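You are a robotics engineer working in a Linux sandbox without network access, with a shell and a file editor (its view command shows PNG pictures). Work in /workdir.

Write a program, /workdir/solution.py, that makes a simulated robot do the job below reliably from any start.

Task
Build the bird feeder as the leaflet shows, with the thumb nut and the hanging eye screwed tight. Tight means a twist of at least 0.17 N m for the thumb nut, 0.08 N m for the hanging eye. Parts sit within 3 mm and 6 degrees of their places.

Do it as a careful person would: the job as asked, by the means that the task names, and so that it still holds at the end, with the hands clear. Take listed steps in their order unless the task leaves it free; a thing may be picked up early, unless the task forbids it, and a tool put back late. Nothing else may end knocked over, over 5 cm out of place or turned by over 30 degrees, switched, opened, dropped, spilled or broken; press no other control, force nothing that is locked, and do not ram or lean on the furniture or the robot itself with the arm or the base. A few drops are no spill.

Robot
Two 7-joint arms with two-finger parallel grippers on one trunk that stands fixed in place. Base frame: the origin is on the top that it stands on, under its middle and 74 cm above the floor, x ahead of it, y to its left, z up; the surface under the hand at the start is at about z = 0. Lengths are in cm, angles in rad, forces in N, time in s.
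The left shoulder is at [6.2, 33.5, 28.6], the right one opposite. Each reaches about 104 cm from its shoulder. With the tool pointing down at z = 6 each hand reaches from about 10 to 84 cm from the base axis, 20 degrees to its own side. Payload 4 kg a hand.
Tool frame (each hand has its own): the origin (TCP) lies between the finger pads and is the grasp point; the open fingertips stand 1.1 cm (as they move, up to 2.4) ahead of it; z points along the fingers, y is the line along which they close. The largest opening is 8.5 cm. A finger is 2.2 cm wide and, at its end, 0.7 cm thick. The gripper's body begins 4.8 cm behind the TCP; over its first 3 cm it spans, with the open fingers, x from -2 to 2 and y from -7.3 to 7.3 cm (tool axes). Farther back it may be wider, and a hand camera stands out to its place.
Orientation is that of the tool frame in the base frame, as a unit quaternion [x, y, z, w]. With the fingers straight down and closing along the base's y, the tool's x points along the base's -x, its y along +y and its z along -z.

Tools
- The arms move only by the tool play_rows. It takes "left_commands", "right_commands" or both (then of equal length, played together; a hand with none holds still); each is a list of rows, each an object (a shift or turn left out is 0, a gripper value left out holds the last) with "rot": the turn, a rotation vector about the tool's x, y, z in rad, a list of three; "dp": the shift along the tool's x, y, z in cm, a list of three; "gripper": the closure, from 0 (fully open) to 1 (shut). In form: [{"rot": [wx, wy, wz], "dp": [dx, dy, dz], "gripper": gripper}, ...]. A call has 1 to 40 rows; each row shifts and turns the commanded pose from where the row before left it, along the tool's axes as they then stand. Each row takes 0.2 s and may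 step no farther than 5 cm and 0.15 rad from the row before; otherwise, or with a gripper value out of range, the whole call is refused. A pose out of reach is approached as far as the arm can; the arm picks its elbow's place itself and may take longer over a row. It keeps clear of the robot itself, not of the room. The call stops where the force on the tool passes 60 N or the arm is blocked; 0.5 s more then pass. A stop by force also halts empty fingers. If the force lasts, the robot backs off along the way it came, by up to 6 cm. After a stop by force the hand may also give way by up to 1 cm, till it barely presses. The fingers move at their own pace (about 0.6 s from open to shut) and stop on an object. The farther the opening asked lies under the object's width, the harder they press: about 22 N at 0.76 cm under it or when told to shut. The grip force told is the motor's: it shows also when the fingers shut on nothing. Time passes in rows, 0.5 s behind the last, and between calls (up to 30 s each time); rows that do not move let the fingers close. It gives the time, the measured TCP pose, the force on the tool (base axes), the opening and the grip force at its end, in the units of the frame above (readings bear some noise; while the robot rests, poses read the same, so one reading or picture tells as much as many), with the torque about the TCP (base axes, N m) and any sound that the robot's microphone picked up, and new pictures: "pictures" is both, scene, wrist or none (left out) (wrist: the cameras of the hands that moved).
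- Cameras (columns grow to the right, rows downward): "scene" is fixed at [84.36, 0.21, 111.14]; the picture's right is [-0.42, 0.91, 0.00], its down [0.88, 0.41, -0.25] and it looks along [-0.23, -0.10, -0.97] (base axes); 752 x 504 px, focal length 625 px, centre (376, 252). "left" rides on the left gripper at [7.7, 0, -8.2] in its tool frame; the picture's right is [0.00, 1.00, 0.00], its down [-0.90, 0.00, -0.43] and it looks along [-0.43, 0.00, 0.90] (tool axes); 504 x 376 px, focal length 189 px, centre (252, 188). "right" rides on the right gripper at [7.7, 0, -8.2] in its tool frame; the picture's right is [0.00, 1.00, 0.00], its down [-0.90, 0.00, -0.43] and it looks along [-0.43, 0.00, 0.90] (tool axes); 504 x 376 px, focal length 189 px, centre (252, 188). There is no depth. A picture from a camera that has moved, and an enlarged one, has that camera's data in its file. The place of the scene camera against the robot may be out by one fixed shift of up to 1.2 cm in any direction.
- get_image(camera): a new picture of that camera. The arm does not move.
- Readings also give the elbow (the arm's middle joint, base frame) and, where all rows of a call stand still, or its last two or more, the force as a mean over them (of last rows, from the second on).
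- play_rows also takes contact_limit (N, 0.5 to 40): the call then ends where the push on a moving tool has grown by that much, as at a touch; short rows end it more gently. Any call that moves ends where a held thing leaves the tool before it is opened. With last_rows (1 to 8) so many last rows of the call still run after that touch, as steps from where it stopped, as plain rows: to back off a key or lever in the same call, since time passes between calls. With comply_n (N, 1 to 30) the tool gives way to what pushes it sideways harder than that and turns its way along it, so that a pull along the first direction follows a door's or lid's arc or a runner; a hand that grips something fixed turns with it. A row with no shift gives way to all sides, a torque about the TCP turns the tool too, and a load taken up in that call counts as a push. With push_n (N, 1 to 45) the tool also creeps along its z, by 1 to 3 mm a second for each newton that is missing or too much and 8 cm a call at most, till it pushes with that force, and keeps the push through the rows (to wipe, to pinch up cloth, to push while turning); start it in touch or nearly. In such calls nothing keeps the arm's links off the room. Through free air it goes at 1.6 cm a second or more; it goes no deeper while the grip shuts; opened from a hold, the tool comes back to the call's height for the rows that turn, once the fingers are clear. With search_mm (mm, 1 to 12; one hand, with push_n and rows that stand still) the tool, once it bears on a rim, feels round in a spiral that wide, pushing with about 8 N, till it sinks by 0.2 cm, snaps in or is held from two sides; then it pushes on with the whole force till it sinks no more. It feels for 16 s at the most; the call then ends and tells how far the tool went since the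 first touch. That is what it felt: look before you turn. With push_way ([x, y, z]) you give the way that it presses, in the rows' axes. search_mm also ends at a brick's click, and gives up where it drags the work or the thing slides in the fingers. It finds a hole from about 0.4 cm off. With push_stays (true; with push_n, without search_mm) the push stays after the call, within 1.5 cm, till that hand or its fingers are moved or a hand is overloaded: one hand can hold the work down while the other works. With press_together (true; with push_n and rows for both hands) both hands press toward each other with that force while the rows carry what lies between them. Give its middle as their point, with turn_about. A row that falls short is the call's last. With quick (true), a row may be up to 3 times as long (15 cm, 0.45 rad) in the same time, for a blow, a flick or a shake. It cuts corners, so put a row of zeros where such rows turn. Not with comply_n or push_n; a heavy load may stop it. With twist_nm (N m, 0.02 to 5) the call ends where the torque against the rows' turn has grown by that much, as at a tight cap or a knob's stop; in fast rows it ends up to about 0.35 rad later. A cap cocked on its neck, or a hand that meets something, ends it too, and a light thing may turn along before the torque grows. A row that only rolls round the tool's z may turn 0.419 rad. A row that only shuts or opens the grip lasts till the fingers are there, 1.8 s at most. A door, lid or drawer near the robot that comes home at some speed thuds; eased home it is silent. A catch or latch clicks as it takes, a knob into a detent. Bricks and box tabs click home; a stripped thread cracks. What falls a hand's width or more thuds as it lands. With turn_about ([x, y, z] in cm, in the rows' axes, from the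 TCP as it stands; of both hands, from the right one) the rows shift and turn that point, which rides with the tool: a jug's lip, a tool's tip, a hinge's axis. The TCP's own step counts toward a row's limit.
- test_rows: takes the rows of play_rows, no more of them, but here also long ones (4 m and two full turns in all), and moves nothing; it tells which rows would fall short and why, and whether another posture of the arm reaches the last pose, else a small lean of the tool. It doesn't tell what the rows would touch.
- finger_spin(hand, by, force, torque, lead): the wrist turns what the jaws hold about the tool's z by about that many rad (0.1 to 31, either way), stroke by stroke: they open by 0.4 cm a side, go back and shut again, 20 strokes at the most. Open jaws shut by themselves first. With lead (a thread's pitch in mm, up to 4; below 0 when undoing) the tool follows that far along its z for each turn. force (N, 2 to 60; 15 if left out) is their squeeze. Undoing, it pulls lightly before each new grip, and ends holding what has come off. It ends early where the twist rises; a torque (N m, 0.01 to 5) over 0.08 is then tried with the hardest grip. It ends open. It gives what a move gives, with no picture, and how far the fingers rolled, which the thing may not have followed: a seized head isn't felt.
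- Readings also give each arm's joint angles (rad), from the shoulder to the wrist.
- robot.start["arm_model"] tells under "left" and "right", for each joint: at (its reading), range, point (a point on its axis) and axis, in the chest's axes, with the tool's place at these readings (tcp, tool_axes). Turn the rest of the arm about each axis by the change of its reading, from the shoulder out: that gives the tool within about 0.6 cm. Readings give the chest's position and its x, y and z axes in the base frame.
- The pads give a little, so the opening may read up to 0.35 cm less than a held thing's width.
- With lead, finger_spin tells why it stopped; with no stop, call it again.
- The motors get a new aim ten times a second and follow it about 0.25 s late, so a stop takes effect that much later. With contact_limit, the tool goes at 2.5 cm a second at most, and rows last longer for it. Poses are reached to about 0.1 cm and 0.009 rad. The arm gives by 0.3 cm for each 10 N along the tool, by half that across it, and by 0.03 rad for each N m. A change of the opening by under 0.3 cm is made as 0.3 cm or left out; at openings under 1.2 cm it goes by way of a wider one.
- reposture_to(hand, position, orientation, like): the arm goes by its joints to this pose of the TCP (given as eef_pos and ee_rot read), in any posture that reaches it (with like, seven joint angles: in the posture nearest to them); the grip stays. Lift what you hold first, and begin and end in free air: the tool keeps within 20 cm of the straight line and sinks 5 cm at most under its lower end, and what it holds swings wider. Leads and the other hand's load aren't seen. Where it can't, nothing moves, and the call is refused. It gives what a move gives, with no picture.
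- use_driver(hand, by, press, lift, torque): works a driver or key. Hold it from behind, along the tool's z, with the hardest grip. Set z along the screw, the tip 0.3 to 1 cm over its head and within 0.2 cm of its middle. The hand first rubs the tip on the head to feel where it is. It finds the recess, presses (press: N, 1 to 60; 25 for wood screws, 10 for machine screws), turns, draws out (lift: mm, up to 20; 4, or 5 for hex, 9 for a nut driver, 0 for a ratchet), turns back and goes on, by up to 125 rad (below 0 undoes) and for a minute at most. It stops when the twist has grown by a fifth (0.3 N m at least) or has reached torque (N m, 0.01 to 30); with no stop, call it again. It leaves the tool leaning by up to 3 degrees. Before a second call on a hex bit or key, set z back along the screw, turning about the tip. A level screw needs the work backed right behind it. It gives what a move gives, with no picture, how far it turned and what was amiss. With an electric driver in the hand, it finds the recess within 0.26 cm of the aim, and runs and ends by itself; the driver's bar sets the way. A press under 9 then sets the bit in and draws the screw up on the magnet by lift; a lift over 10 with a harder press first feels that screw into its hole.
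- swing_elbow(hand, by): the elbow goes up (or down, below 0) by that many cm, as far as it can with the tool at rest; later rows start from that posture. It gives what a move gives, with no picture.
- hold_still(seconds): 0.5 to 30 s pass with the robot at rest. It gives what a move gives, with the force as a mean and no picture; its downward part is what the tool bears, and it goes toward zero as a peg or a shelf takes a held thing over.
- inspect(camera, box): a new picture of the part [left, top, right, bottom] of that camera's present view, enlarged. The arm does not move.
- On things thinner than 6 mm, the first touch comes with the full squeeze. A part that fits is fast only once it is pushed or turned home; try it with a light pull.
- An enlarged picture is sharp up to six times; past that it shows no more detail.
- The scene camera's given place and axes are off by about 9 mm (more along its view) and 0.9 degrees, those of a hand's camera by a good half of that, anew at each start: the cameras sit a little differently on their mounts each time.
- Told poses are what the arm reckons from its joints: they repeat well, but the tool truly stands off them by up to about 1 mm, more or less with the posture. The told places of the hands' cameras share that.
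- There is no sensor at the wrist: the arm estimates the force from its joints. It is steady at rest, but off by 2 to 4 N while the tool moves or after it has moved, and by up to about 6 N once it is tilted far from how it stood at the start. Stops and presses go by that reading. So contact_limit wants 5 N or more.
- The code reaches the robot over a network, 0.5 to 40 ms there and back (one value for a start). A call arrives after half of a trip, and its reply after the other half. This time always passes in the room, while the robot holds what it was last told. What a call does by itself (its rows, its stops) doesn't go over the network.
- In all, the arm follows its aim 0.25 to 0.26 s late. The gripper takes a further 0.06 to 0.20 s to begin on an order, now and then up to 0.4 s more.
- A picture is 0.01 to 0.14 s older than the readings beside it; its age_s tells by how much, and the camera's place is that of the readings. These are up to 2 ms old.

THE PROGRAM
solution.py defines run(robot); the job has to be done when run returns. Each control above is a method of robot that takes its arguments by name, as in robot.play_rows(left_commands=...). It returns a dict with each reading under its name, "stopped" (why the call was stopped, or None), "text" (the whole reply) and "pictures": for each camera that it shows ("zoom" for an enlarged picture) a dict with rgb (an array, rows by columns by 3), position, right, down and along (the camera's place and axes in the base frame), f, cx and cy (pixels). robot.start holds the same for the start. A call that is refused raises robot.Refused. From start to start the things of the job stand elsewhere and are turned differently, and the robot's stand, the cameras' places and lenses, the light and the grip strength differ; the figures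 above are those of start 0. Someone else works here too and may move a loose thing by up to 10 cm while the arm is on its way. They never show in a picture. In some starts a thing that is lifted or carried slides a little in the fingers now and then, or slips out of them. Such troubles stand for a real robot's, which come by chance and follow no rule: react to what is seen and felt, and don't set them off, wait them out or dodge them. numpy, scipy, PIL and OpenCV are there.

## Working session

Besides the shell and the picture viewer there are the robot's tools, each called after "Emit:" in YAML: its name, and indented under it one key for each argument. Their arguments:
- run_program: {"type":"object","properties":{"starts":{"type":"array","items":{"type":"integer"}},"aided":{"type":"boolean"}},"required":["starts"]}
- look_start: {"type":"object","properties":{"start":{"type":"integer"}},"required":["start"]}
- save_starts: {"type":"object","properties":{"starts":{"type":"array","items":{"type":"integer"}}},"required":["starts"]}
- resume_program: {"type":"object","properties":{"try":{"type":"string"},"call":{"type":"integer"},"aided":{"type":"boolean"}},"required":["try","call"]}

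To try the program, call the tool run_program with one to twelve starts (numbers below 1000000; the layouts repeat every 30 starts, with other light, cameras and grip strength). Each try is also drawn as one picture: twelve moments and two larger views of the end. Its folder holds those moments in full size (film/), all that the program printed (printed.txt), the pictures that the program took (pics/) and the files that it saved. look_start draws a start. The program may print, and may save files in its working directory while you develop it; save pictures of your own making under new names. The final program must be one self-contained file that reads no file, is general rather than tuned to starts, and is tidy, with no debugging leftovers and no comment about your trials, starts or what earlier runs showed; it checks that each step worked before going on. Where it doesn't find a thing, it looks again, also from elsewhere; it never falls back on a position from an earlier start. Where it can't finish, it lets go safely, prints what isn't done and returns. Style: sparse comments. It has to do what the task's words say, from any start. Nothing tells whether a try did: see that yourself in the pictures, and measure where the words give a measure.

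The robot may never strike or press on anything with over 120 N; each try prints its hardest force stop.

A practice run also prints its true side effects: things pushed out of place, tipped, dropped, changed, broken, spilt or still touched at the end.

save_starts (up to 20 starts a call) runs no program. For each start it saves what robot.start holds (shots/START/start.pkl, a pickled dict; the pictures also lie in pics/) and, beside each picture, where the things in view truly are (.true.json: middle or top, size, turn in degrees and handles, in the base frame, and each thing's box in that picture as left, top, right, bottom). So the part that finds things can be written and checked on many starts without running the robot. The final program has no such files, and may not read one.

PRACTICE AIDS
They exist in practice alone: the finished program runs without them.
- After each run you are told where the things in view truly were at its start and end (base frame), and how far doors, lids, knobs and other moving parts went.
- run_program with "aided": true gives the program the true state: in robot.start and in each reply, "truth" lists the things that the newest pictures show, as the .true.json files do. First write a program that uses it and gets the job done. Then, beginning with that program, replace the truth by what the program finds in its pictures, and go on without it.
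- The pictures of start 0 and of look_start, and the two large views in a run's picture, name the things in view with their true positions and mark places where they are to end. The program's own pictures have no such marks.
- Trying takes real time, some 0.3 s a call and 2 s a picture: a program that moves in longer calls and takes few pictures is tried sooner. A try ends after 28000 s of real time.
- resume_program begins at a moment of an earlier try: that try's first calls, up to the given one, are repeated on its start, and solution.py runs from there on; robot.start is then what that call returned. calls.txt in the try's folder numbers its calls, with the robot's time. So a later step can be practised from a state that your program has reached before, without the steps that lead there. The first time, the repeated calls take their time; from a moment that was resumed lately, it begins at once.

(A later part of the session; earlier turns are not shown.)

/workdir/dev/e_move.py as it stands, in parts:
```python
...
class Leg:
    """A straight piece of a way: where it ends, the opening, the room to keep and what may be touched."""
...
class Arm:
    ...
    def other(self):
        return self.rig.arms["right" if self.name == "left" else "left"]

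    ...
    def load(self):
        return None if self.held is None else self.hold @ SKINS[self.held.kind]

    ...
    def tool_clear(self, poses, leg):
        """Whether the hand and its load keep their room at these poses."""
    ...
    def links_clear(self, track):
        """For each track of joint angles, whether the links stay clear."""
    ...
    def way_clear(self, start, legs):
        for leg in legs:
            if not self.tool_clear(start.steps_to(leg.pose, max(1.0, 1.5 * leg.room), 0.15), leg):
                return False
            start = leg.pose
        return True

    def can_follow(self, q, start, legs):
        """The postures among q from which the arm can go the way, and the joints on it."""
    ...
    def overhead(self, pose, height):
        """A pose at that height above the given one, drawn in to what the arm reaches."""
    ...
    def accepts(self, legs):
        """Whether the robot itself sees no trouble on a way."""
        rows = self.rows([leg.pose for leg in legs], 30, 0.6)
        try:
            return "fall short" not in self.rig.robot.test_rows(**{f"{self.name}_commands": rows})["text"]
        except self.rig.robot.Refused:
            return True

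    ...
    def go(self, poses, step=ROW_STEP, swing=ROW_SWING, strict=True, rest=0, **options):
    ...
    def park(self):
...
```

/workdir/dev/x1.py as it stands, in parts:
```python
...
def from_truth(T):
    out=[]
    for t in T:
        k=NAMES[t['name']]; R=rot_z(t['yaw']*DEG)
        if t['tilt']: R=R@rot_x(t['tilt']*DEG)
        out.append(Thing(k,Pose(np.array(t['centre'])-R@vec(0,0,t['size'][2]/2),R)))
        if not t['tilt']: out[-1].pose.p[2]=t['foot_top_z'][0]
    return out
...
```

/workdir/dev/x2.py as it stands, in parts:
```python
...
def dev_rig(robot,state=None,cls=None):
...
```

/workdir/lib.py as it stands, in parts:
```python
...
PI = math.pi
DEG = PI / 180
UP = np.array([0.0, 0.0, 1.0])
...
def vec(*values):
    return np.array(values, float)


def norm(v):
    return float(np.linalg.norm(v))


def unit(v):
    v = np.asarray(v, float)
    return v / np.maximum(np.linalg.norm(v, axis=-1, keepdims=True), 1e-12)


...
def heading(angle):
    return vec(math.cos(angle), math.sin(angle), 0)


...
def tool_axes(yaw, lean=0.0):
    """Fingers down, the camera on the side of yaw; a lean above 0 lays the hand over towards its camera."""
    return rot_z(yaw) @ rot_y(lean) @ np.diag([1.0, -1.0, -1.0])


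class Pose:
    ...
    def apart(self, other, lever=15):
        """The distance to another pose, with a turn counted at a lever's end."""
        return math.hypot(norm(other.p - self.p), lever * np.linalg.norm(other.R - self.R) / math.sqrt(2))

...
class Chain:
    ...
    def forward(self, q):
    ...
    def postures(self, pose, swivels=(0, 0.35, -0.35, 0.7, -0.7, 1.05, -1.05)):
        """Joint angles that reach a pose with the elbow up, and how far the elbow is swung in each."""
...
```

```bash
cd /workdir/dev; cat h_plan.py k_work.py
```

```text
# ---------------------------------------------------------------- choosing grips

RISE = 7.0


@dataclass(eq=False)
class Grip:
    """A way to hold a thing: the tool's pose in the thing's frame."""
    tool: Pose
    width: float
    cost: float
    final: bool


def grips(height, width, depth, leans, final=(), spins=(0,), across=0.0, cost=0.0):
    """Grips that pinch a thing's axis at a height, that deep between the fingertips; leans and spins in degrees."""
    found = []
    for rank, lean in enumerate(leans):
        for spin in spins:
            R = tool_axes(spin * DEG, lean * DEG)
            tool = Pose(height * UP - R @ vec(across, 0, fingertip(width) - depth), R)
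            found.append(Grip(tool, width, cost + 0.25 * rank, lean in final))
    return found


GRIPS = {
    "perch": grips(4.0, 5.0, 1.2, (22, 32, 14, 42, 0, -20, -40), (22, 32, 14, 42), (90,))
    + grips(4.0, 1.2, 0.9, (0, 25, -25, 45, -45), cost=1.0)
    + grips(4.0, 5.0, 0.6, (30, 40), (30, 40), (90,), across=-0.7, cost=1.0)
    + grips(4.0, 5.0, 0.45, (-90, -65, -115), spins=(90,), cost=1.0),
    "cone": grips(2.9, 1.8, 0.9, (36, 43, 0, 20, -20, -40), (36, 43)),
    "ring": grips(3.35, 5.9, 1.1, (36, 41), (36, 41), (0, 15, 30, 45, 60, 75)) + grips(2.0, 5.9, 1.2, (0, 20, -20, -40), cost=1.0),
    "tube": grips(3.8, 5.0, 1.3, (36, 43, 0, 20, -20, -40), (36, 43)),
    "roof": grips(3.8, 2.36, 1.0, (0,), (0,)) + grips(4.2, 2.36, 0.85, (15, -15, 30, -30), (15, -15), cost=0.5),
    "nut": grips(1.0, 2.5, 0.7, (0,), (0,)) + grips(1.4, 2.5, 0.65, (20, -20, 40, -40), cost=0.5),
    "eye": grips(2.56, 0.56, 0.9, (0,), (0,)) + grips(2.9, 0.56, 0.8, (25, -25, 45, -45), cost=0.5)
    + grips(2.56, 2.7, 0.38, (66, 56), spins=(90,), across=0.72)
    + grips(2.56, 2.7, 0.38, (-66, -72), spins=(90,), across=-0.72)
    + grips(0.3, 2.0, 0.8, (108, 88, 128, -108, -88, -128), spins=(90,), cost=0.5),
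}


def symmetries(kind, lying=False):
    """The turns of a thing that leave it the same."""
    count = 2 if lying or kind in ("perch", "eye") else 4 if kind == "ring" else 24
    return [Pose(R=rot_z(2 * PI * k / count)) for k in range(count)]


@dataclass
class Visit:
    """A way down to where a thing is taken or left. place: the thing's pose there."""
    arm: Arm
    thing: Thing
    legs: list
    place: Pose
    cost: float
    grip: Grip = None
    seat: Seat = None

    @property
    def tool(self):
        return self.legs[1].pose


def ease(arm, tool):
    """A rough cost of a pose for an arm; infinite where it is plainly out of reach."""
    line = tool.p - arm.chain.wrist * tool.R[:, 2] - arm.chain.shoulder
    span = norm(line)
    if tool.R[2, 2] > -0.3 or abs(tool.R[2, 1]) > 0.3 or not 26 < span < arm.chain.upper + arm.chain.fore - 0.8:
        return math.inf
    return ((span - 52) / 20) ** 2 + 0.1 * abs(wrap(tool.yaw - arm.pose.yaw)) + 2 * max(0, unit(line) @ tool.R[:, 2] - 0.2)


def good_visits(visits, enough):
    """The first few visits that can be made, the likeliest first."""
    for visit in sorted((v for v in visits if v.cost < math.inf), key=lambda v: v.cost):
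        arm, legs = visit.arm, visit.legs
        if enough and arm.tool_clear([visit.tool], legs[1]) and len(arm.chain.postures(visit.tool)[0]):
            costs = arm.postures_for(legs)[1]
            if len(costs) and arm.way_clear(legs[0].pose, legs):
                visit.cost += costs.min() + (0 if arm.tool_clear([visit.tool], replace(legs[1], room=1.0)) else 0.6)
                enough -= 1
                yield visit


def best_visit(visits, enough):
    return min(good_visits(visits, enough), key=lambda visit: visit.cost, default=None)


@functools.cache
def can_stand(grip):
    """Whether a thing in this grip can be stood upright on the table."""
    pads, rest = hand_solids(grip.width)
    return grip.tool.R[2, 2] < -0.3 and min((grip.tool @ solid.skin(3.0))[:, 2].min() for solid in pads + rest) > 0.1


def on_rod(rig, place):
    return norm((place.p - rig.base.pose.p)[:2]) < 2


def visit_to_take(arm, thing, grip, enough=3):
    rise = max(RISE, ROD_TOP + 2 - thing.pose.p[2]) if on_rod(arm.rig, thing.pose) else RISE
    visits = []
    for symmetry in symmetries(thing.kind, thing.pose.tilt > 0.5):
        tool = thing.pose @ symmetry @ grip.tool
        for margin, extra in ((1.0, 0.0), (0.5, 1.0)):
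            gap = min(grip.width + 2 * margin, OPEN)
            legs = [Leg(tool.shifted(rise * UP), gap, 1.0), Leg(tool, gap, 0.3, spare=(thing,), table=0.06),
                    Leg(tool, grip.width, 0.1, spare=(thing,), table=0.06)]
            visits.append(Visit(arm, thing, legs, thing.pose, grip.cost + extra + ease(arm, tool), grip))
    return best_visit(visits, enough)


def visit_to_seat(arm, thing, hold, width, seats, enough=3):
    base, visits = arm.rig.base, []
    for seat in seats:
        for symmetry in symmetries("nut" if seat.kind == "eye" else seat.kind):
            place = base.pose @ seat.pose @ symmetry
            tool = place @ hold.inverse()
            rise = RISE if seat.kind == "perch" else ROD_TOP + RISE - place.p[2]
            legs = [Leg(tool.shifted(rise * UP), width, 1.0, hold @ SKINS[seat.kind], (thing,)),
                    Leg(tool, width + 1.0, 0.2, spare=(thing,)),
                    Leg(tool @ Pose((0, 0, -6)), width + 1.0, 0.2, spare=(thing,))]
            visits.append(Visit(arm, thing, legs, place, (ease(arm, tool) + ease(arm, legs[0].pose)) / 2, seat=seat))
    return best_visit(visits, enough)


def visits_to_lay(arm, thing, hold, width, places):
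    for place in places:
        tool = place @ hold.inverse()
        legs = [Leg(tool.shifted(RISE * UP), width, 1.0, hold @ SKINS[thing.kind], (thing,)),
                Leg(tool, min(width + 2.0, OPEN), 1.0, spare=(thing,), table=0.0)]
        yield Visit(arm, thing, legs, place, ease(arm, tool))


def free_spots(rig, thing):
    """Open places on the table, with the room round each."""
    hull = cv2.convexHull(np.array(rig.ground, np.float32))
    spots = [vec(x, y, 1) for x in np.arange(-20, 100, 3.0) for y in np.arange(-90, 90, 3.0)
             if cv2.pointPolygonTest(hull, (x, y), True) > 1.5]
    spots = np.array(spots).reshape(-1, 3)
    room = np.min([other.distance(spots, 20) - other.doubt for other in rig.things if other is not thing], 0)
    room -= np.linalg.norm(SKINS[thing.kind][:, :2], axis=1).max()
    return [(spot * vec(1, 1, 0), min(r, 9.0)) for spot, r in zip(spots, room) if r > 2.5]


def lying_at(thing, spot, yaw):
    """The pose of a thing that lies as it does now, but elsewhere."""
    R = rot_z(yaw) @ thing.pose.R
    p = spot - R @ BOUNDS[thing.kind][0]
    return Pose(vec(*p[:2], -(SKINS[thing.kind] @ R.T)[:, 2].min()), R)


class Planner:
    """Finds which hand takes which thing for a step, and where the thing is set down between."""

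    def __init__(self, rig, seats):
        self.rig, self.seats, self.kind = rig, seats, seats[0].kind
        self.endings = {}

    def ending(self, arm, grip, thing):
        """The cost of seating the thing from a grip, or None."""
        if (arm, grip) not in self.endings:
            visit = grip.final and visit_to_seat(arm, thing, grip.tool.inverse(), grip.width, self.seats, 2)
            self.endings[arm, grip] = visit.cost if visit else None
        return self.endings[arm, grip]

    def direct(self, thing, enough=3):
        """Takings from which the thing goes straight to its seat."""
        found = []
        for arm in self.rig.arms.values():
            fitting = (grip for grip in GRIPS[self.kind] if self.ending(arm, grip, thing) is not None)
            visits = filter(None, (visit_to_take(arm, thing, grip, enough) for grip in fitting))
            for visit in itertools.islice(visits, enough):
                visit.cost += self.endings[arm, visit.grip]
                found.append(visit)
        return found

    def takings(self, thing, upright_only=False):
        grips = [grip for grip in GRIPS[self.kind] if not upright_only or can_stand(grip)]
        visits = (visit_to_take(arm, thing, grip, 1) for arm in self.rig.arms.values() for grip in grips)
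        return sorted(filter(None, visits), key=lambda visit: visit.cost)

    def relay(self, arm, thing, hold, grip):
        """A visit that sets a thing down where it is a step nearer to its seat."""
        finishers = [a for a in self.rig.arms.values() if any(self.ending(a, g, thing) is not None for g in GRIPS[self.kind])]
        upright = can_stand(grip)
        if not finishers or (not upright and thing.pose.tilt < 0.5):
            return None

        def remoteness(spot, a):
            return ((norm((spot - a.chain.shoulder)[:2]) - 47) / 16) ** 2

        spots = sorted(free_spots(self.rig, thing),
                       key=lambda s: remoteness(s[0], arm) + min(remoteness(s[0], a) for a in finishers) - s[1] / 2.5)
        tried = []
        for spot, _ in spots:
            if len(tried) == 10:
                break
            if any(norm(spot - other) < 7 for other in tried):
                continue
            tried.append(spot)
            places = [Pose(spot, rot_z(yaw)) if upright else lying_at(thing, spot, yaw) for yaw in np.arange(18) * PI / 9]
            for visit in good_visits(visits_to_lay(arm, thing, hold, grip.width, places), 6):
                with self.rig.supposing(thing, visit.place):
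                    if self.direct(thing, 1) or (not upright and self.takings(thing, True)):
                        return visit
        return None

    def choose(self, things):
        """The best visit to take one of the things."""
        def cost(visit):
            return visit.cost + (visit.arm is not self.rig.active)

        with self.rig.supposing():
            visits = [min(found, key=cost) for found in map(self.direct, things) if found]
            if visits:
                return max(visits, key=lambda visit: visit.cost - 2 * (visit.arm is not self.rig.active))
            visits = [visit for thing in things for visit in self.takings(thing)]
            for visit in sorted(visits, key=lambda v: cost(v) + 10 * (not can_stand(v.grip)))[:8]:
                if self.relay(visit.arm, visit.thing, visit.grip.tool.inverse(), visit.grip):
                    return visit
        raise Failed(f"no way to take the {self.kind} is free")


# ---------------------------------------------------------------- handling

class Moved(Failed):
    """A thing is not where the plan had it."""


def check_grip(arm):
    if abs(arm.gap - arm.grip.width) > 0.45:
        raise Failed(f"the {arm.held.kind} is not in the fingers")


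def measure_hold(arm):
    """Looks how the thing sits in the fingers, against how it looked there before it was lifted."""
    check_grip(arm)
    expected = arm.pose @ arm.hold @ arm.seeming
    fit = arm.camera.fit_held(expected)
    if fit.support < 0.55:
        fit = max(fit, arm.camera.fit_held(expected, 2.5), key=lambda f: f.support)
    hold = arm.pose.inverse() @ fit.pose @ arm.seeming.inverse()
    LOG('hold', round(fit.support, 2), np.round(hold.p - arm.hold.p, 2), np.round(rotvec_of(hold.R @ arm.hold.R.T) / DEG, 1))
    if fit.support < 0.4:
        raise Failed(f"the {arm.held.kind} is not seen in the fingers")
    arm.hold, arm.held.pose = hold, arm.pose @ hold


def sight_loose(arm, thing, doubt):
    """Looks at a thing that is about to be taken and puts its pose right."""
    view = arm.camera.view(thing.pose @ SKINS[thing.kind], 0.4 + 2 * doubt)
    fit = arm.camera.fit_standing(thing, doubt, [view])
    LOG('loose', thing.kind, round(fit.support, 2), np.round(fit.pose.p - thing.pose.p, 2))
    if fit.support < 0.45:
        arm.rig.things.remove(thing)
        raise Moved(f"the {thing.kind} is not where it was")
    pose = standing(thing, fit.pose)
    if thing.kind == "ring":
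        yaw, clear = port_yaw(view, Thing("ring", fit.pose))
        LOG('port', round(yaw / DEG, 1), round(clear, 2))
        pose = pose @ Pose(R=rot_z(yaw if clear > 0.3 else 0))
    thing.pose, thing.doubt = pose, 0.0


def take(visit):
    arm, thing = visit.arm, visit.thing
    tool = visit.place.inverse() @ visit.tool
    arm.travel(visit.legs)
    arm.set_gap(visit.legs[0].gap)
    sight_loose(arm, thing, 0.25 + thing.doubt)
    down = replace(visit.legs[1], pose=thing.pose @ tool, room=0.2)
    above = down.pose.shifted(visit.legs[0].pose.p - visit.tool.p)
    if thing.pose.apart(visit.place, 6) > 1.5 or not arm.way_clear(above, [down]):
        raise Moved(f"the {thing.kind} stands otherwise than planned")
    arm.go([above, down.pose.shifted(UP * 5)])
    try:
        arm.go([down.pose], contact_limit=10)
        sight_loose(arm, thing, 0.12)
        if down.pose.apart(thing.pose @ tool, 3) > 0.5:
            raise Moved(f"the {thing.kind} has shifted")
    except Failed:
        arm.go([above], step=2, strict=False)
        raise
    arm.set_gap(0)
    hold = arm.pose.inverse() @ thing.pose
    arm.held, arm.grip, arm.hold = thing, visit.grip, hold.shifted(vec(0, tool.inverse().p[1] - hold.p[1], 0))
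    LOG('gap', arm.gap)
    check_grip(arm)
    view = arm.camera.view(arm.pose @ arm.load, 0.9)
    fit = arm.camera.fit_standing(thing, 0.1, [view])
    arm.seeming = Pose()
    if fit.support > 0.5:
        arm.hold = arm.pose.inverse() @ fit.pose
        arm.seeming = fit.pose.inverse() @ arm.camera.fit_held(fit.pose, 1.0, view).pose
    LOG('closed', round(fit.support, 2), np.round(arm.hold.p - hold.p, 2), 'seeming', np.round(arm.seeming.p, 2), np.round(rotvec_of(arm.seeming.R) / DEG, 1))
    arm.go([above], step=1.5)
    measure_hold(arm)


def let_go(arm, gap):
    arm.held.pose = arm.pose @ arm.hold
    arm.held = None
    arm.set_gap(arm.grip.width + 0.3)
    arm.set_gap(gap)


def lay(visit):
    arm, thing = visit.arm, visit.thing
    arm.travel(visit.legs)
    measure_hold(arm)
    tool = visit.place @ arm.hold.inverse()
    arm.go([tool.shifted(0.8 * UP)], step=2)
    arm.go([tool.shifted(-0.05 * UP)], step=0.2, strict=False, contact_limit=7)
    let_go(arm, visit.legs[1].gap)
    thing.pose, thing.doubt = visit.place, 0.1
    arm.go([tool.shifted(RISE * UP)], step=1.5)


def lower(arm, place, step=0.2, limit=7):
    """Lowers the held thing towards a place till it bears; tells how much of the way is left."""
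    arm.go([place.shifted(-0.15 * UP) @ arm.hold.inverse()], step=step, strict=False, contact_limit=limit)
    LOG('lower', np.round((arm.pose @ arm.hold).p - place.p, 2), forces(arm))
    return (arm.pose @ arm.hold).p[2] - place.p[2]


def enter(arm, place):
    """Sinks the held thing into a place, feeling for the way in if it catches."""
    if lower(arm, place) > 0.2:
        arm.play([{}] * 3, push_n=9, search_mm=3, push_way=(arm.pose.R.T @ -UP).tolist())
        arm.aim = arm.pose
        LOG('searched', np.round((arm.pose @ arm.hold).p - place.p, 2), forces(arm))
    if (arm.pose @ arm.hold).p[2] - place.p[2] > 0.25:
        raise Failed(f"the {arm.held.kind} does not go in")


def line_up(visit):
    """Brings the held thing just over its socket or the rod's tip; gives its place as this arm sees it."""
    arm, base, seat = visit.arm, visit.arm.rig.base, visit.seat
    mouth = seat.pose.p + seat.depth * UP if seat.kind == "perch" else ROD_TOP * UP
    relative = base.pose.inverse() @ visit.place
    around = base.pose @ (mouth + np.array([[1, 1, 0.5], [-1, -1, -1.5], [1, -1, 0], [-1, 1, 0]]))

    def sight_base():
        fit = fit_shape(views, "base", base.pose, [0.2, 0.2, 0.08, 0.002, 0.002, 0.012], others=arm.camera.beside(base),
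                        centre=base.pose @ mouth)
        LOG('base', round(fit.support, 2), np.round(fit.pose @ mouth - base.pose @ mouth, 3), np.round(fit.pose.R[:2, 2], 4))
        if fit.support < 0.4:
            raise Moved("the base is not where it was")
        return Pose(fit.pose @ mouth - rot_z(fit.pose.yaw) @ mouth, rot_z(fit.pose.yaw))

    def over(height):
        return (seen @ relative).shifted((mouth[2] - relative.p[2] + height) * UP) @ arm.hold.inverse()

    arm.travel(visit.legs)
    if seat.kind == "roof":
        arm.go([arm.aim @ Pose((-8, 0, 0))], rest=2)
    views = [arm.camera.view(base.pose @ DISH), arm.camera.view(around)]
    seen = sight_base()
    if seat.kind == "roof":
        arm.go([over(RISE)])
    arm.go([over(1.5)], rest=2)
    measure_hold(arm)
    if seat.kind != "roof":
        views.append(arm.camera.view(around))
        seen = sight_base()
    base.pose = standing(base, seen)
    arm.go_exactly(over(0.4))
    return seen @ relative


def seat_part(visit):
    arm, thing, seat = visit.arm, visit.thing, visit.seat
    place = line_up(visit)
    if seat.kind in ("cone", "roof"):
        enter(arm, Pose(vec(*place.p[:2], ROD_TOP - 1.5), place.R))
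    if seat.kind != "perch" and lower(arm, place.shifted((seat.depth + 0.8) * UP), 0.5, 10) > 0.3:
        raise Failed(f"the {thing.kind} catches on the way down")
    under = [t for t in arm.rig.things if t.fitted and t.kind in ("ring", "tube")]
    if under and seat.kind != "roof":
        under = max(under, key=lambda t: t.pose.p[2])
        fit = arm.camera.fit_standing(under, 0.1)
        LOG('under', round(fit.support, 2), np.round(fit.pose.p - under.pose.p, 2), np.round(fit.pose.p - place.p, 2))
        measure_hold(arm)
    enter(arm, place)
    measure_hold(arm)
    let_go(arm, visit.legs[1].gap)
    arm.go([arm.aim @ Pose((0, 0, -6))], step=2)
    thing.pose = place
    fit = arm.camera.fit_standing(thing, 0.15, sink=0.3)
    LOG('after', round(fit.support, 2), np.round(fit.pose.p - place.p, 2), 't', arm.rig.state['time'])
    thing.fitted = True
```

```bash
cd /workdir/dev; cat x1.py x2.py t2.py mk.sh ed.py; cat ../tmp/plan.py; tail -60 ../runs/014_start1/printed.txt; cat ../tmp/sum.txt | head -50
```

```text
import pickle, time, json
NAMES={'feeder base':'base','perch':'perch','seed cone':'cone','port ring':'ring','seed tube':'tube','feeder roof':'roof','thumb nut':'nut','hanging eye':'eye','leaflet':'leaflet','perch holder':'holder'}
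def from_truth(T):
    out=[]
    for t in T:
        k=NAMES[t['name']]; R=rot_z(t['yaw']*DEG)
        if t['tilt']: R=R@rot_x(t['tilt']*DEG)
        out.append(Thing(k,Pose(np.array(t['centre'])-R@vec(0,0,t['size'][2]/2),R)))
        if not t['tilt']: out[-1].pose.p[2]=t['foot_top_z'][0]
    return out
def overlay(view,things,others=(),gamma=.7,col=(0,0,255)):
    im=(255*(view.rgb[:,:,::-1]/255.)**gamma).astype(np.uint8).copy()
    for t in things:
        P,W,O=seen_edges(view,t,[o for o in others if o is not t],500)
        for u,o in zip(view.project(t.pose@P),O):
            x,y=np.rint(u).astype(int); im[y,x]=col if o else (255,0,255)
    return im
def fingers(gap):
    p,r=hand_solids(gap); return p+r[:7]
def load_view(fn,which='zoom',err=None):
    d=pickle.load(open(fn,'rb')); return View(d[which],err,table_colour(View(d['full'])),(Pose(*d['pose']),fingers(d['gap'])))
def truth_of(s):
    import sys; sys.path.insert(0,'/workdir/dev'); import ext
    return from_truth(ext.things(s%30))
def show(p): return f"{np.round(p.p,3)} yaw {p.yaw/DEG:.2f} tilt {np.round(p.R[:2,2]/DEG,2)}"


import base64, os
def forces(a): return f"F{np.round(a.reading('force'),1)} M{np.round(a.reading('moment'),2)}"
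def save_state(rig,name):
    d=dict(things=[(t.kind,t.pose.p,t.pose.R,t.doubt,t.fitted) for t in rig.things],
      arms={n:dict(err=(a.camera.error.p,a.camera.error.R),cal=a.camera.calibrated,held=rig.things.index(a.held) if a.held else None,hold=(a.hold.p,a.hold.R) if a.held else None,white=a.camera.white,aim=(a.aim.p,a.aim.R),seem=(a.seeming.p,a.seeming.R),grip=GRIPS[a.held.kind].index(a.grip) if a.held else None) for n,a in rig.arms.items()},
      start=rig.first,ground=rig.ground,active=rig.active and rig.active.name)
    pickle.dump(d,open(f'state_{name}.pkl','wb')); print('## saved',name,'time',rig.state['time'])
class Wrap:
    def __init__(s,robot,start): s.r=robot; s.start=start
    def __getattr__(s,k): return getattr(s.r,k)
def dev_rig(robot,state=None,cls=None):
    cls=cls or Rig
    if state:
        d=pickle.load(open(state,'rb')); rig=cls(Wrap(robot,d['start'])); rig.first=d['start']; rig.state.update(robot.hold_still(seconds=.5))
        rig.things=[Thing(k,Pose(p,R),do,f) for k,p,R,do,f in d['things']]
        for n,a in rig.arms.items():
            e=d['arms'][n]; a.camera.error=Pose(*e['err']); a.camera.calibrated=e['cal']
            if e['held'] is not None: a.held=rig.things[e['held']]; a.hold=Pose(*e['hold']); a.grip=GRIPS[a.held.kind][e['grip']]; a.seeming=Pose(*e['seem'])
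            a.camera.white=e['white']; a.aim=Pose(*e['aim'])
        rig.ground=d['ground']; rig.active=rig.arms.get(d['active'])
    else:
        rig=cls(robot); rig.first={k:v for k,v in robot.start.items()}
    oc=rig.call
    def call(c,**k):
        r=oc(c,**k)
        if c=='reposture_to': print('   reposture',r['time'])
        if r.get('stopped') : print('   stopped:',r['stopped'])
        for line in r['text'].splitlines():
            if 'sound' in line.lower() or 'heard' in line.lower(): print('   ',line[:150])
        return r
    rig.call=call
    return rig
def snap(name,view,things):
    cv2.imwrite(f'o_{name}.jpg',overlay(view,things))
def LOG(*a): print('  ',*a)
def use(rig,a):
    if rig.active is not a: a.other.park()
    rig.active=a
    if not a.camera.calibrated: print('cal',a.name,round(a.camera.calibrate(rig.base),2),np.round(a.camera.error.p,3),np.round(rotvec_of(a.camera.error.R)/DEG,3),show(rig.base.pose),a.camera.white)
def fetch(rig,seats):
    while True:
        P=Planner(rig,seats); v=P.choose([t for t in rig.of_kind(seats[0].kind) if not t.fitted]); a=v.arm; use(rig,a); print(v.thing.kind,a.name,v.thing.centre.round())
        try: take(v)
        except Moved as e: print(e); continue
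        w=v.grip.final and visit_to_seat(a,v.thing,a.hold,v.grip.width,seats)
        if w: return w
        with rig.supposing(): w=P.relay(a,v.thing,a.hold,v.grip)
        lay(w)
def run(robot):
    rig=dev_rig(robot); T=robot.start['truth']; rig.things+=from_truth(T['things'] if isinstance(T,dict) else T); rig.ground=[t.centre[:2] for t in rig.things[1:]]
    for n,seats in enumerate(STEPS[:7]):
        seats=list(seats)
        while seats:
            w=fetch(rig,seats); seat_part(w); seats.remove(w.seat)
        save_state(rig,str(n))
#!/bin/bash
cd /workdir; cat dev/[a-r]_*.py > lib.py; cat lib.py "$@" > solution.py; cat dev/x1.py dev/x2.py >> lib.py; python3 -c "import solution"
def sub(fn,a,b,n=1):
    fn='/workdir/dev/'+fn; s=open(fn).read(); assert a in s,(fn,a); open(fn,'w').write(s.replace(a,b) if n==0 else s.replace(a,b,n))
def between(fn,a,b,new):
    fn='/workdir/dev/'+fn; s=open(fn).read(); i=s.index(a); j=s.index(b,i) if b else len(s); open(fn,'w').write(s[:i]+new+s[j:])
import sys; sys.path[:0]=['/workdir','/workdir/dev']
from lib import *
class Fake:
    def __init__(s,n): s.start=pickle.load(open(f'/workdir/shots/{n}/start.pkl','rb'))
for n in map(int,sys.argv[1:]):
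    rig=Rig(Fake(n)); rig.things+=truth_of(n); t0=time.time(); out=[]; rig.ground=[t.centre[:2] for t in rig.things[1:]]
    for seats in STEPS:
        k=seats[0].kind; seats=list(seats)
        while seats:
            s=k[:3]+':'
            for it in range(5):
                P=Planner(rig,seats)
                try: v=P.choose([t for t in rig.of_kind(k) if not t.fitted])
                except Failed as e: s+='FAIL'; th=[t for t in rig.of_kind(k) if not t.fitted][0]; s+=str(th.centre.round()); th.fitted=True; th.pose=rig.base.pose@seats.pop().pose; break
                a=v.arm; rig.active=a; s+=a.name[0]; h=v.grip.tool.inverse()
                with rig.supposing():
                    w=v.grip.final and visit_to_seat(a,v.thing,h,v.grip.width,seats)
                    if w: v.thing.pose=w.place; v.thing.fitted=True; seats.remove(w.seat); break
                    w=P.relay(a,v.thing,h,v.grip); v.thing.pose=w.place; s+='^' if w.place.tilt<.1 else '_'
            else: s+='LOOP'; seats.pop()
            out.append(s)
    print(n,' '.join(out),round(time.time()-t0,1),flush=True)
cal right 0.32 [-0.379  0.17   0.15 ] [ 0.395  0.308 -0.031] [ 49.688 -10.076   0.   ] yaw 139.72 tilt [0. 0.] [219.84491 206.40503 183.20825]
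perch right [ 82. -34.   4.]
   reposture 33.0
   loose perch 0.84 [ 0.09 -0.04 -0.01]
   loose perch 0.69 [0.01 0.   0.01]
   gap 5.0
   closed 0.62 [ 0.01 -0.01 -0.01] seeming [0.01 0.01 0.02] [ 1.7 -0.  -0. ]
   hold 0.68 [ 0.04  0.02 -0.03] [-0.1 -0.4  0.1]
Traceback (most recent call last):
  File "solution.py", line 1588, in run
    w=fetch(rig,seats); seat_part(w); seats.remove(w.seat)
                        ~~~~~~~~~^^^
  File "solution.py", line 1487, in seat_part
    place = line_up(visit)
  File "solution.py", line 1468, in line_up
    arm.travel(visit.legs)
    ~~~~~~~~~~^^^^^^^^^^^^
  File "solution.py", line 622, in travel
    self.change_posture(legs)
    ~~~~~~~~~~~~~~~~~~~^^^^^^
  File "solution.py", line 647, in change_posture
    raise Blocked("no free way to the place")
<run_path>.Blocked: no free way to the place
0 {'feeder base': 1, 'perch': 4, 'seed cone': 1, 'port ring': 1, 'seed tube': 2, 'feeder roof': 1, 'thumb nut': 1, 'hanging eye': 1, 'leaflet': 1, 'perch holder': 1} [ 84.36   0.21 111.14] 625.3 (504, 752, 3)
     feeder base [47.5, -17.2, 11.3] [16.0, 16.0, 22.5] -43.0 0 [0.0, 22.5]
     perch [85.2, -30.1, 2.3] [5.0, 1.2, 4.6] -78.0 0 [0.0, 4.6]
     perch [68.1, 5.2, 2.3] [5.0, 1.2, 4.6] -7.0 0 [0.0, 4.6]
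     perch [67.9, -30.4, 2.3] [5.0, 1.2, 4.6] 50.0 0 [0.0, 4.6]
     perch [73.5, -0.9, 2.3] [5.0, 1.2, 4.6] 155.0 0 [0.0, 4.6]
     seed cone [35.8, 0.7, 1.4] [4.1, 4.1, 2.8] 155.0 0 [0.0, 2.8]
     port ring [66.7, -5.0, 1.6] [5.9, 5.9, 3.2] -46.0 0 [0.0, 3.2]
     seed tube [33.3, 25.3, 2.8] [5.0, 5.0, 5.5] 78.0 0 [0.0, 5.5]
     seed tube [54.8, 14.9, 2.8] [5.0, 5.0, 5.5] 122.0 0 [0.0, 5.5]
     feeder roof [80.5, -39.8, 2.3] [11.0, 11.0, 4.6] -142.0 0 [0.0, 4.6]
     thumb nut [47.5, 9.7, 0.8] [2.5, 2.5, 1.5] -28.0 0 [0.0, 1.5]
     hanging eye [57.3, -36.9, 0.8] [3.0, 2.0, 3.9] -123.0 108 [-0.8, 2.3]
     leaflet [38.5, -49.9, 13.3] [42.0, 19.3, 26.5] 129.0 0 [0.0, 26.5]
     perch holder [64.3, -20.5, 1.1] [6.0, 19.0, 2.2] 135.0 0 [0.0, 2.2]
1 {'feeder base': 1, 'perch': 4, 'seed cone': 1, 'port ring': 2, 'seed tube': 2, 'feeder roof': 1, 'thumb nut': 1, 'hanging eye': 1, 'leaflet': 1, 'perch holder': 1} [120.79 -25.73  71.78] 580.4 (504, 752, 3)
     feeder base [49.7, -10.1, 11.3] [16.0, 16.0, 22.5] 140.0 0 [0.0, 22.5]
     perch [63.1, 0.8, 2.3] [5.0, 1.2, 4.6] -61.0 0 [0.0, 4.6]
     perch [82.4, -33.8, 2.3] [5.0, 1.2, 4.6] -155.0 0 [0.0, 4.6]
     perch [65.8, -20.3, 3.5] [5.0, 1.2, 4.6] -144.0 0 [1.2, 5.8]
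     perch [78.4, -12.9, 2.3] [5.0, 1.2, 4.6] 132.0 0 [0.0, 4.6]
     seed cone [21.1, 0.9, 1.4] [4.1, 4.1, 2.8] 28.0 0 [0.0, 2.8]
     port ring [33.1, 12.1, 1.6] [5.9, 5.9, 3.2] -143.0 0 [0.0, 3.2]
     seed tube [43.7, -28.3, 2.8] [5.0, 5.0, 5.5] 136.0 0 [0.0, 5.5]
     port ring [29.9, 23.3, 1.6] [5.9, 5.9, 3.2] -75.0 0 [0.0, 3.2]
     seed tube [41.6, 6.1, 2.8] [5.0, 5.0, 5.5] 128.0 0 [0.0, 5.5]
     feeder roof [64.9, -42.6, 2.3] [11.0, 11.0, 4.6] -79.0 0 [0.0, 4.6]
     thumb nut [40.0, -2.0, 0.8] [2.5, 2.5, 1.5] 122.0 0 [0.0, 1.5]
     hanging eye [73.9, -5.5, 0.8] [3.0, 2.0, 3.9] 173.0 108 [-0.8, 2.3]
     leaflet [37.8, -47.8, 13.3] [42.0, 19.3, 26.5] 126.0 0 [0.0, 26.5]
     perch holder [62.1, -20.8, 1.1] [6.0, 19.0, 2.2] 119.0 0 [0.0, 2.2]
2 {'feeder base': 1, 'perch': 4, 'seed cone': 1, 'port ring': 2, 'seed tube': 2, 'feeder roof': 1, 'thumb nut': 1, 'hanging eye': 1, 'leaflet': 1, 'perch holder': 1} [ 81.31  -8.35 107.39] 594.2 (504, 752, 3)
     feeder base [52.8, 0.0, 11.3] [16.0, 16.0, 22.5] -67.0 0 [0.0, 22.5]
     perch [41.6, -16.1, 2.3] [5.0, 1.2, 4.6] 158.0 0 [0.0, 4.6]
     perch [52.5, -23.4, 2.3] [5.0, 1.2, 4.6] 119.0 0 [0.0, 4.6]
     perch [45.5, -22.7, 2.3] [5.0, 1.2, 4.6] -43.0 0 [0.0, 4.6]
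     perch [80.4, -31.7, 2.3] [5.0, 1.2, 4.6] 26.0 0 [0.0, 4.6]
     seed cone [27.1, -1.0, 1.4] [4.1, 4.1, 2.8] 58.0 0 [0.0, 2.8]
     port ring [45.3, 13.9, 1.6] [5.9, 5.9, 3.2] -49.0 0 [0.0, 3.2]
     seed tube [37.7, 21.0, 2.8] [5.0, 5.0, 5.5] -168.0 0 [0.0, 5.5]
     port ring [23.2, 20.2, 1.6] [5.9, 5.9, 3.2] 113.0 0 [0.0, 3.2]
     seed tube [28.3, 8.3, 2.8] [5.0, 5.0, 5.5] 144.0 0 [0.0, 5.5]
     feeder roof [90.0, -24.9, 2.3] [11.0, 11.0, 4.6] -143.0 0 [0.0, 4.6]
     thumb nut [48.0, 20.3, 0.8] [2.5, 2.5, 1.5] 46.0 0 [0.0, 1.5]
     hanging eye [71.2, -4.2, 0.8] [3.0, 2.0, 3.9] 45.0 108 [-0.8, 2.3]
     leaflet [39.4, -47.3, 13.3] [42.0, 19.3, 26.5] 116.0 0 [0.0, 26.5]
     perch holder [64.3, -20.5, 1.1] [6.0, 19.0, 2.2] 135.0 0 [0.0, 2.2]
3 {'feeder base': 1, 'perch': 4, 'seed cone': 1, 'port ring': 2, 'seed tube': 2, 'feeder roof': 1, 'thumb nut': 1, 'hanging eye': 1, 'leaflet': 1, 'perch holder': 1} [ 99.14  10.11 138.49] 692.4 (504, 752, 3)
     feeder base [47.3, -4.4, 11.3] [16.0, 16.0, 22.5] -56.0 0 [0.0, 22.5]
     perch [67.9, -10.3, 2.3] [5.0, 1.2, 4.6] -130.0 0 [0.0, 4.6]
```

View /workdir/runs/014_start1/film.png

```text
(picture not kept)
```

```bash
cd /workdir; cat runs/014_start1/calls.txt | cut -c1-200; cat dev/ext.py; python3 -c "
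import pickle
d=pickle.load(open('shots/1/start.pkl','rb')); print(d['arm_model']['right']); print(d['text'][:1500])"
```

```text
1 1.3 s test_rows
2 5.6 s play_rows
3 6.3 s test_rows
4 9.0 s play_rows
5 9.1 s get_image
6 10.6 s play_rows
7 10.6 s inspect
8 10.6 s inspect
9 14.7 s play_rows
10 14.7 s inspect
11 14.8 s inspect
12 18.9 s play_rows
13 19.0 s inspect
14 19.0 s inspect
15 20.9 s play_rows
16 20.9 s inspect
17 21.0 s inspect
18 22.9 s play_rows
19 33.0 s reposture_to
20 33.0 s test_rows
21 34.9 s play_rows
22 35.9 s play_rows
23 35.9 s inspect
24 36.9 s play_rows
25 39.5 s play_rows
26 39.5 s inspect
27 41.2 s play_rows
28 41.2 s inspect
29 43.0 s play_rows
30 43.1 s inspect
31 46.3 s play_rows
import json,pickle,numpy as np
def things(s):
    th={}
    for k in (s,s+30):
        for c in ['scene','left','right']:
            try: T=json.load(open(f'/workdir/shots/{k}/pics/000_{c}.true.json'))['things']
            except: continue
            for t in T:
                if not any(o['name']==t['name'] and np.linalg.norm(np.subtract(o['centre'],t['centre']))<1.5 for o in th.values()): th[len(th)]=t
    return list(th.values())
if __name__=='__main__':
  for s in range(30):
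    T=things(s); out=[]
    for t in T:
        c=np.array(t['centre'][:2]); dl=np.linalg.norm(c-[6,33]); dr=np.linalg.norm(c-[6,-33]); do=np.linalg.norm(c)
        if t['name'] not in('leaflet','perch holder') and (min(dl,dr)>70 or min(dl,dr)<24 or do<20 or c[0]<12): out.append(f"{t['name'][-5:]}{c.round().tolist()} {dl:.0f}/{dr:.0f}")
    print(s,len(T),out)
{'at': [-0.7484, 0.61279, -1.45124, 1.55073, 0.60912, 1.51756, 2.4274], 'range': [[-3.05433, 3.05433], [-2.19911, 2.19911], [-3.05433, 3.05433], [0.03491, 2.53073], [-3.05433, 3.05433], [-2.04204, 2.04204], [-3.05433, 3.05433]], 'point': [[6.0, -33.0, -12.83], [5.63, -33.39, 0.0], [14.07, -42.09, 17.21], [22.6, -49.92, 34.79], [38.02, -35.9, 34.07], [46.01, -28.96, 33.51], [46.02, -28.95, 16.77]], 'axis': [[0.0, 0.0, 1.0], [0.6805, 0.7328, 0.0], [-0.4214, 0.3913, -0.8181], [-0.514, 0.6401, 0.571], [-0.7554, -0.6532, 0.0522], [-0.6541, 0.7564, -0.0005], [-0.0011, -0.0003, 1.0]], 'slides': [False, False, False, False, False, False, False], 'tcp': [46.03, -28.94, 2.56], 'tool_axes': [[-1.0, 0.0011, -0.0011], [0.0011, 1.0, 0.0003], [0.0011, 0.0003, -1.0]]}
time: 0.0
left_eef_pos: [42.96, 16.37, 30.19]
left_ee_rot: [0.0, 1.0, 0.0, 0.0]
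left_force: [0.0, 0.0, 0.0]
left_moment: [0.0, 0.0, 0.0]
left_finger_gap: 8.51
left_finger_force: 0.0
left_joint angles: [0.066, 0.281, -0.466, 1.58, 0.129, 1.311, 2.592]
left_elbow: [17.4, 32.8, 69.1]
right_eef_pos: [46.04, -28.93, 31.14]
right_ee_rot: [0.001, 1.0, 0.0, 0.001]
right_force: [0.0, 0.0, 0.0]
right_moment: [0.0, 0.0, 0.0]
right_finger_gap: 8.51
right_finger_force: 0.0
right_joint angles: [-0.749, 0.613, -1.452, 1.552, 0.609, 1.518, 2.428]
right_elbow: [22.59, -49.91, 63.38]
chest position: [0.02, 0.0, 28.57]
chest axes: [[1.0, 0.0, 0.0], [0.0, 1.0, 0.0], [0.0, 0.0, 1.0]]
```

```bash
cd /workdir; cat > dev/t4.py <<'EOF'
def run(robot):
    rig=dev_rig(robot); T=robot.start['truth']; rig.things+=from_truth(T['things'] if isinstance(T,dict) else T)
    a=rig.arms['right']; a.other.park(); a.go([a.overhead(a.pose,42)])
    rng=np.random.default_rng(1); log=[]
    def rand():
        while True:
            p=a.chain.shoulder*vec(1,1,0)+rng.uniform(30,72)*heading(rng.uniform(-.3,1.0))+rng.uniform(36,46)*UP
            pose=Pose(p,tool_axes(rng.uniform(-PI,PI),rng.choice([0,22,36,42])*DEG))
            q,s=a.chain.postures(pose)
            if len(q): return pose,q[rng.integers(len(q))]
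    n=0
    while n<30:
        pose,q=rand(); q0=a.q; p0=a.pose
        track=q0+np.linspace(0,1,40)[:,None]*(q-q0); _,_,tcp,R=a.chain.forward(track)
        if not (a.links_clear(track[None])[0] and a.tool_clear(list(map(Pose,tcp,R)),Leg(pose,a.gap,3))): continue
        d=unit(pose.p-p0.p); t=np.clip((tcp-p0.p)@d,0,norm(pose.p-p0.p)); dev=np.linalg.norm(tcp-p0.p-t[:,None]*d,axis=1).max(); sink=min(p0.p[2],pose.p[2])-tcp[:,2].min()
        t0=rig.state['time']; n+=1
        try:
            r=robot.reposture_to(hand='right',position=pose.p.tolist(),orientation=Rotation.from_matrix(pose.R).as_quat().tolist(),like=q.tolist()); rig.state.update(r); a.aim=pose
            print(f"dev {dev:.0f} sink {sink:.0f} dq {np.abs(q-q0).max():.2f} t {r['time']-t0:.1f} off {np.abs(a.q-q).max():.2f}", r['stopped'])
        except robot.Refused as e: print(f"dev {dev:.0f} sink {sink:.0f} dq {np.abs(q-q0).max():.2f} REFUSED",str(e)[:150])
        for k in range(30):
            pose,_=rand(); way=[Leg(pose,a.gap,3)]; good,track=a.can_follow(a.q,a.pose,way)
            if good[0] and a.way_clear(a.pose,way):
                q0=a.q; p0=a.aim; acc=a.accepts(way); t0=rig.state['time']; a.go([pose],strict=False)
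                log.append(dict(q0=q0,p0=(p0.p,p0.R),p1=(pose.p,pose.R),q1=a.q,pred=track[0,-1],acc=acc,t=rig.state['time']-t0,err=a.pose.apart(pose)))
                break
    pickle.dump(log,open('moves.pkl','wb'))
EOF
dev/mk.sh dev/x1.py dev/x2.py dev/t4.py
```

```text
(no output)
```

Emit:
run_program:
  starts: [1]
  aided: true

```text
start 1: the program ran to its end; ended at 431 s after 93 calls; force stops 0; side effects: none; picture: runs/015_start1/film.png
truly, at the start (base frame, cm): feeder base middle [49.7, -10.1, 11.3], turned 140.0 degrees; perch middle [63.1, 0.8, 2.3], turned -61.0 degrees; perch middle [82.4, -33.8, 2.3], turned -155.0 degrees; perch middle [65.8, -20.3, 3.5], turned -144.0 degrees; perch middle [78.4, -12.9, 2.3], turned 132.0 degrees; seed cone middle [21.1, 0.9, 1.4], turned 28.0 degrees; port ring middle [33.1, 12.1, 1.6], turned -143.0 degrees; seed tube middle [43.7, -28.3, 2.8], turned 136.0 degrees; port ring middle [29.9, 23.3, 1.6], turned -75.0 degrees; seed tube middle [41.6, 6.1, 2.8], turned 128.0 degrees; feeder roof middle [64.9, -42.6, 2.3], turned -79.0 degrees; thumb nut middle [40.0, -2.0, 0.8], turned 122.0 degrees; hanging eye middle [73.9, -5.5, 0.8], turned 173.0 degrees; leaflet middle [37.8, -47.8, 13.3], turned 126.0 degrees; perch holder middle [62.1, -20.8, 1.1], turned 119.0 degrees
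truly, at the end (base frame, cm): feeder base middle [49.7, -10.1, 11.3], turned 140.0 degrees; perch middle [63.1, 0.8, 2.3], turned -61.0 degrees; perch middle [82.4, -33.8, 2.3], turned -155.0 degrees; perch middle [65.8, -20.3, 3.5], turned -144.0 degrees; perch middle [78.4, -12.9, 2.3], turned 132.0 degrees; seed cone middle [21.1, 0.9, 1.4], turned 28.0 degrees; port ring middle [33.1, 12.1, 1.6], turned -143.0 degrees; seed tube middle [43.7, -28.3, 2.8], turned 136.0 degrees; port ring middle [29.9, 23.3, 1.6], turned -75.0 degrees; seed tube middle [41.6, 6.1, 2.8], turned 128.0 degrees; feeder roof middle [64.9, -42.6, 2.3], turned -79.0 degrees; thumb nut middle [40.0, -2.0, 0.8], turned 122.0 degrees; hanging eye middle [73.9, -5.5, 0.8], turned 173.0 degrees; leaflet middle [37.8, -47.8, 13.3], turned 126.0 degrees
dev 48 sink 0 dq 3.97 t 12.8 off 0.03 None
dev 52 sink 0 dq 5.62 t 18.5 off 0.07 None
dev 10 sink 10 dq 3.44 t 11.1 off 0.01 None
dev 53 sink -0 dq 3.45 t 10.7 off 0.00 None
dev 23 sink 0 dq 3.00 t 8.2 off 0.07 None
dev 49 sink 0 dq 3.61 t 13.5 off 0.17 None
dev 32 sink 3 dq 4.23 t 11.5 off 0.02 None
dev 3 sink 2 dq 2.61 t 8.3 off 0.00 None
dev 49 sink -0 dq 3.01 t 12.0 off 0.08 None
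dev 42 sink -0 dq 3.52 t 10.9 off 0.04 None
dev 32 sink 2 dq 4.90 t 13.1 off 0.08 None
dev 45 sink -0 dq 3.59 t 13.9 off 0.10 None
dev 70 sink -0 dq 4.27 t 20.6 off 0.05 None
dev 46 sink -0 dq 3.00 t 10.9 off 0.07 None
dev 49 sink 1 dq 3.91 REFUSED it found no way there; nothing moved
dev 40 sink 0 dq 3.28 t 15.1 off 0.07 None
dev 46 sink 0 dq 3.15 t 10.0 off 0.10 None
dev 50 sink -0 dq 3.70 t 14.3 off 0.03 None
dev 32 sink -0 dq 2.65 t 9.2 off 0.08 None
dev 29 sink 0 dq 3.28 t 9.6 off 0.12 None
dev 41 sink -0 dq 3.36 t 11.3 off 0.03 None
dev 59 sink 0 dq 3.84 t 18.9 off 0.08 None
dev 47 sink 0 dq 4.41 t 20.4 off 0.05 None
dev 3 sink 0 dq 1.71 t 5.7 off 0.03 None
dev 3 sink 0 dq 2.44 t 8.4 off 0.04 None
dev 65 sink 0 dq 3.53 t 12.7 off 0.04 None
dev 16 sink 0 dq 1.90 t 5.3 off 0.11 None
dev 10 sink 0 dq 1.27 t 5.0 off 0.03 None
dev 10 sink 6 dq 2.19 t 6.3 off 0.01 None
dev 4 sink 0 dq 3.58 t 11.1 off 0.04 None
```

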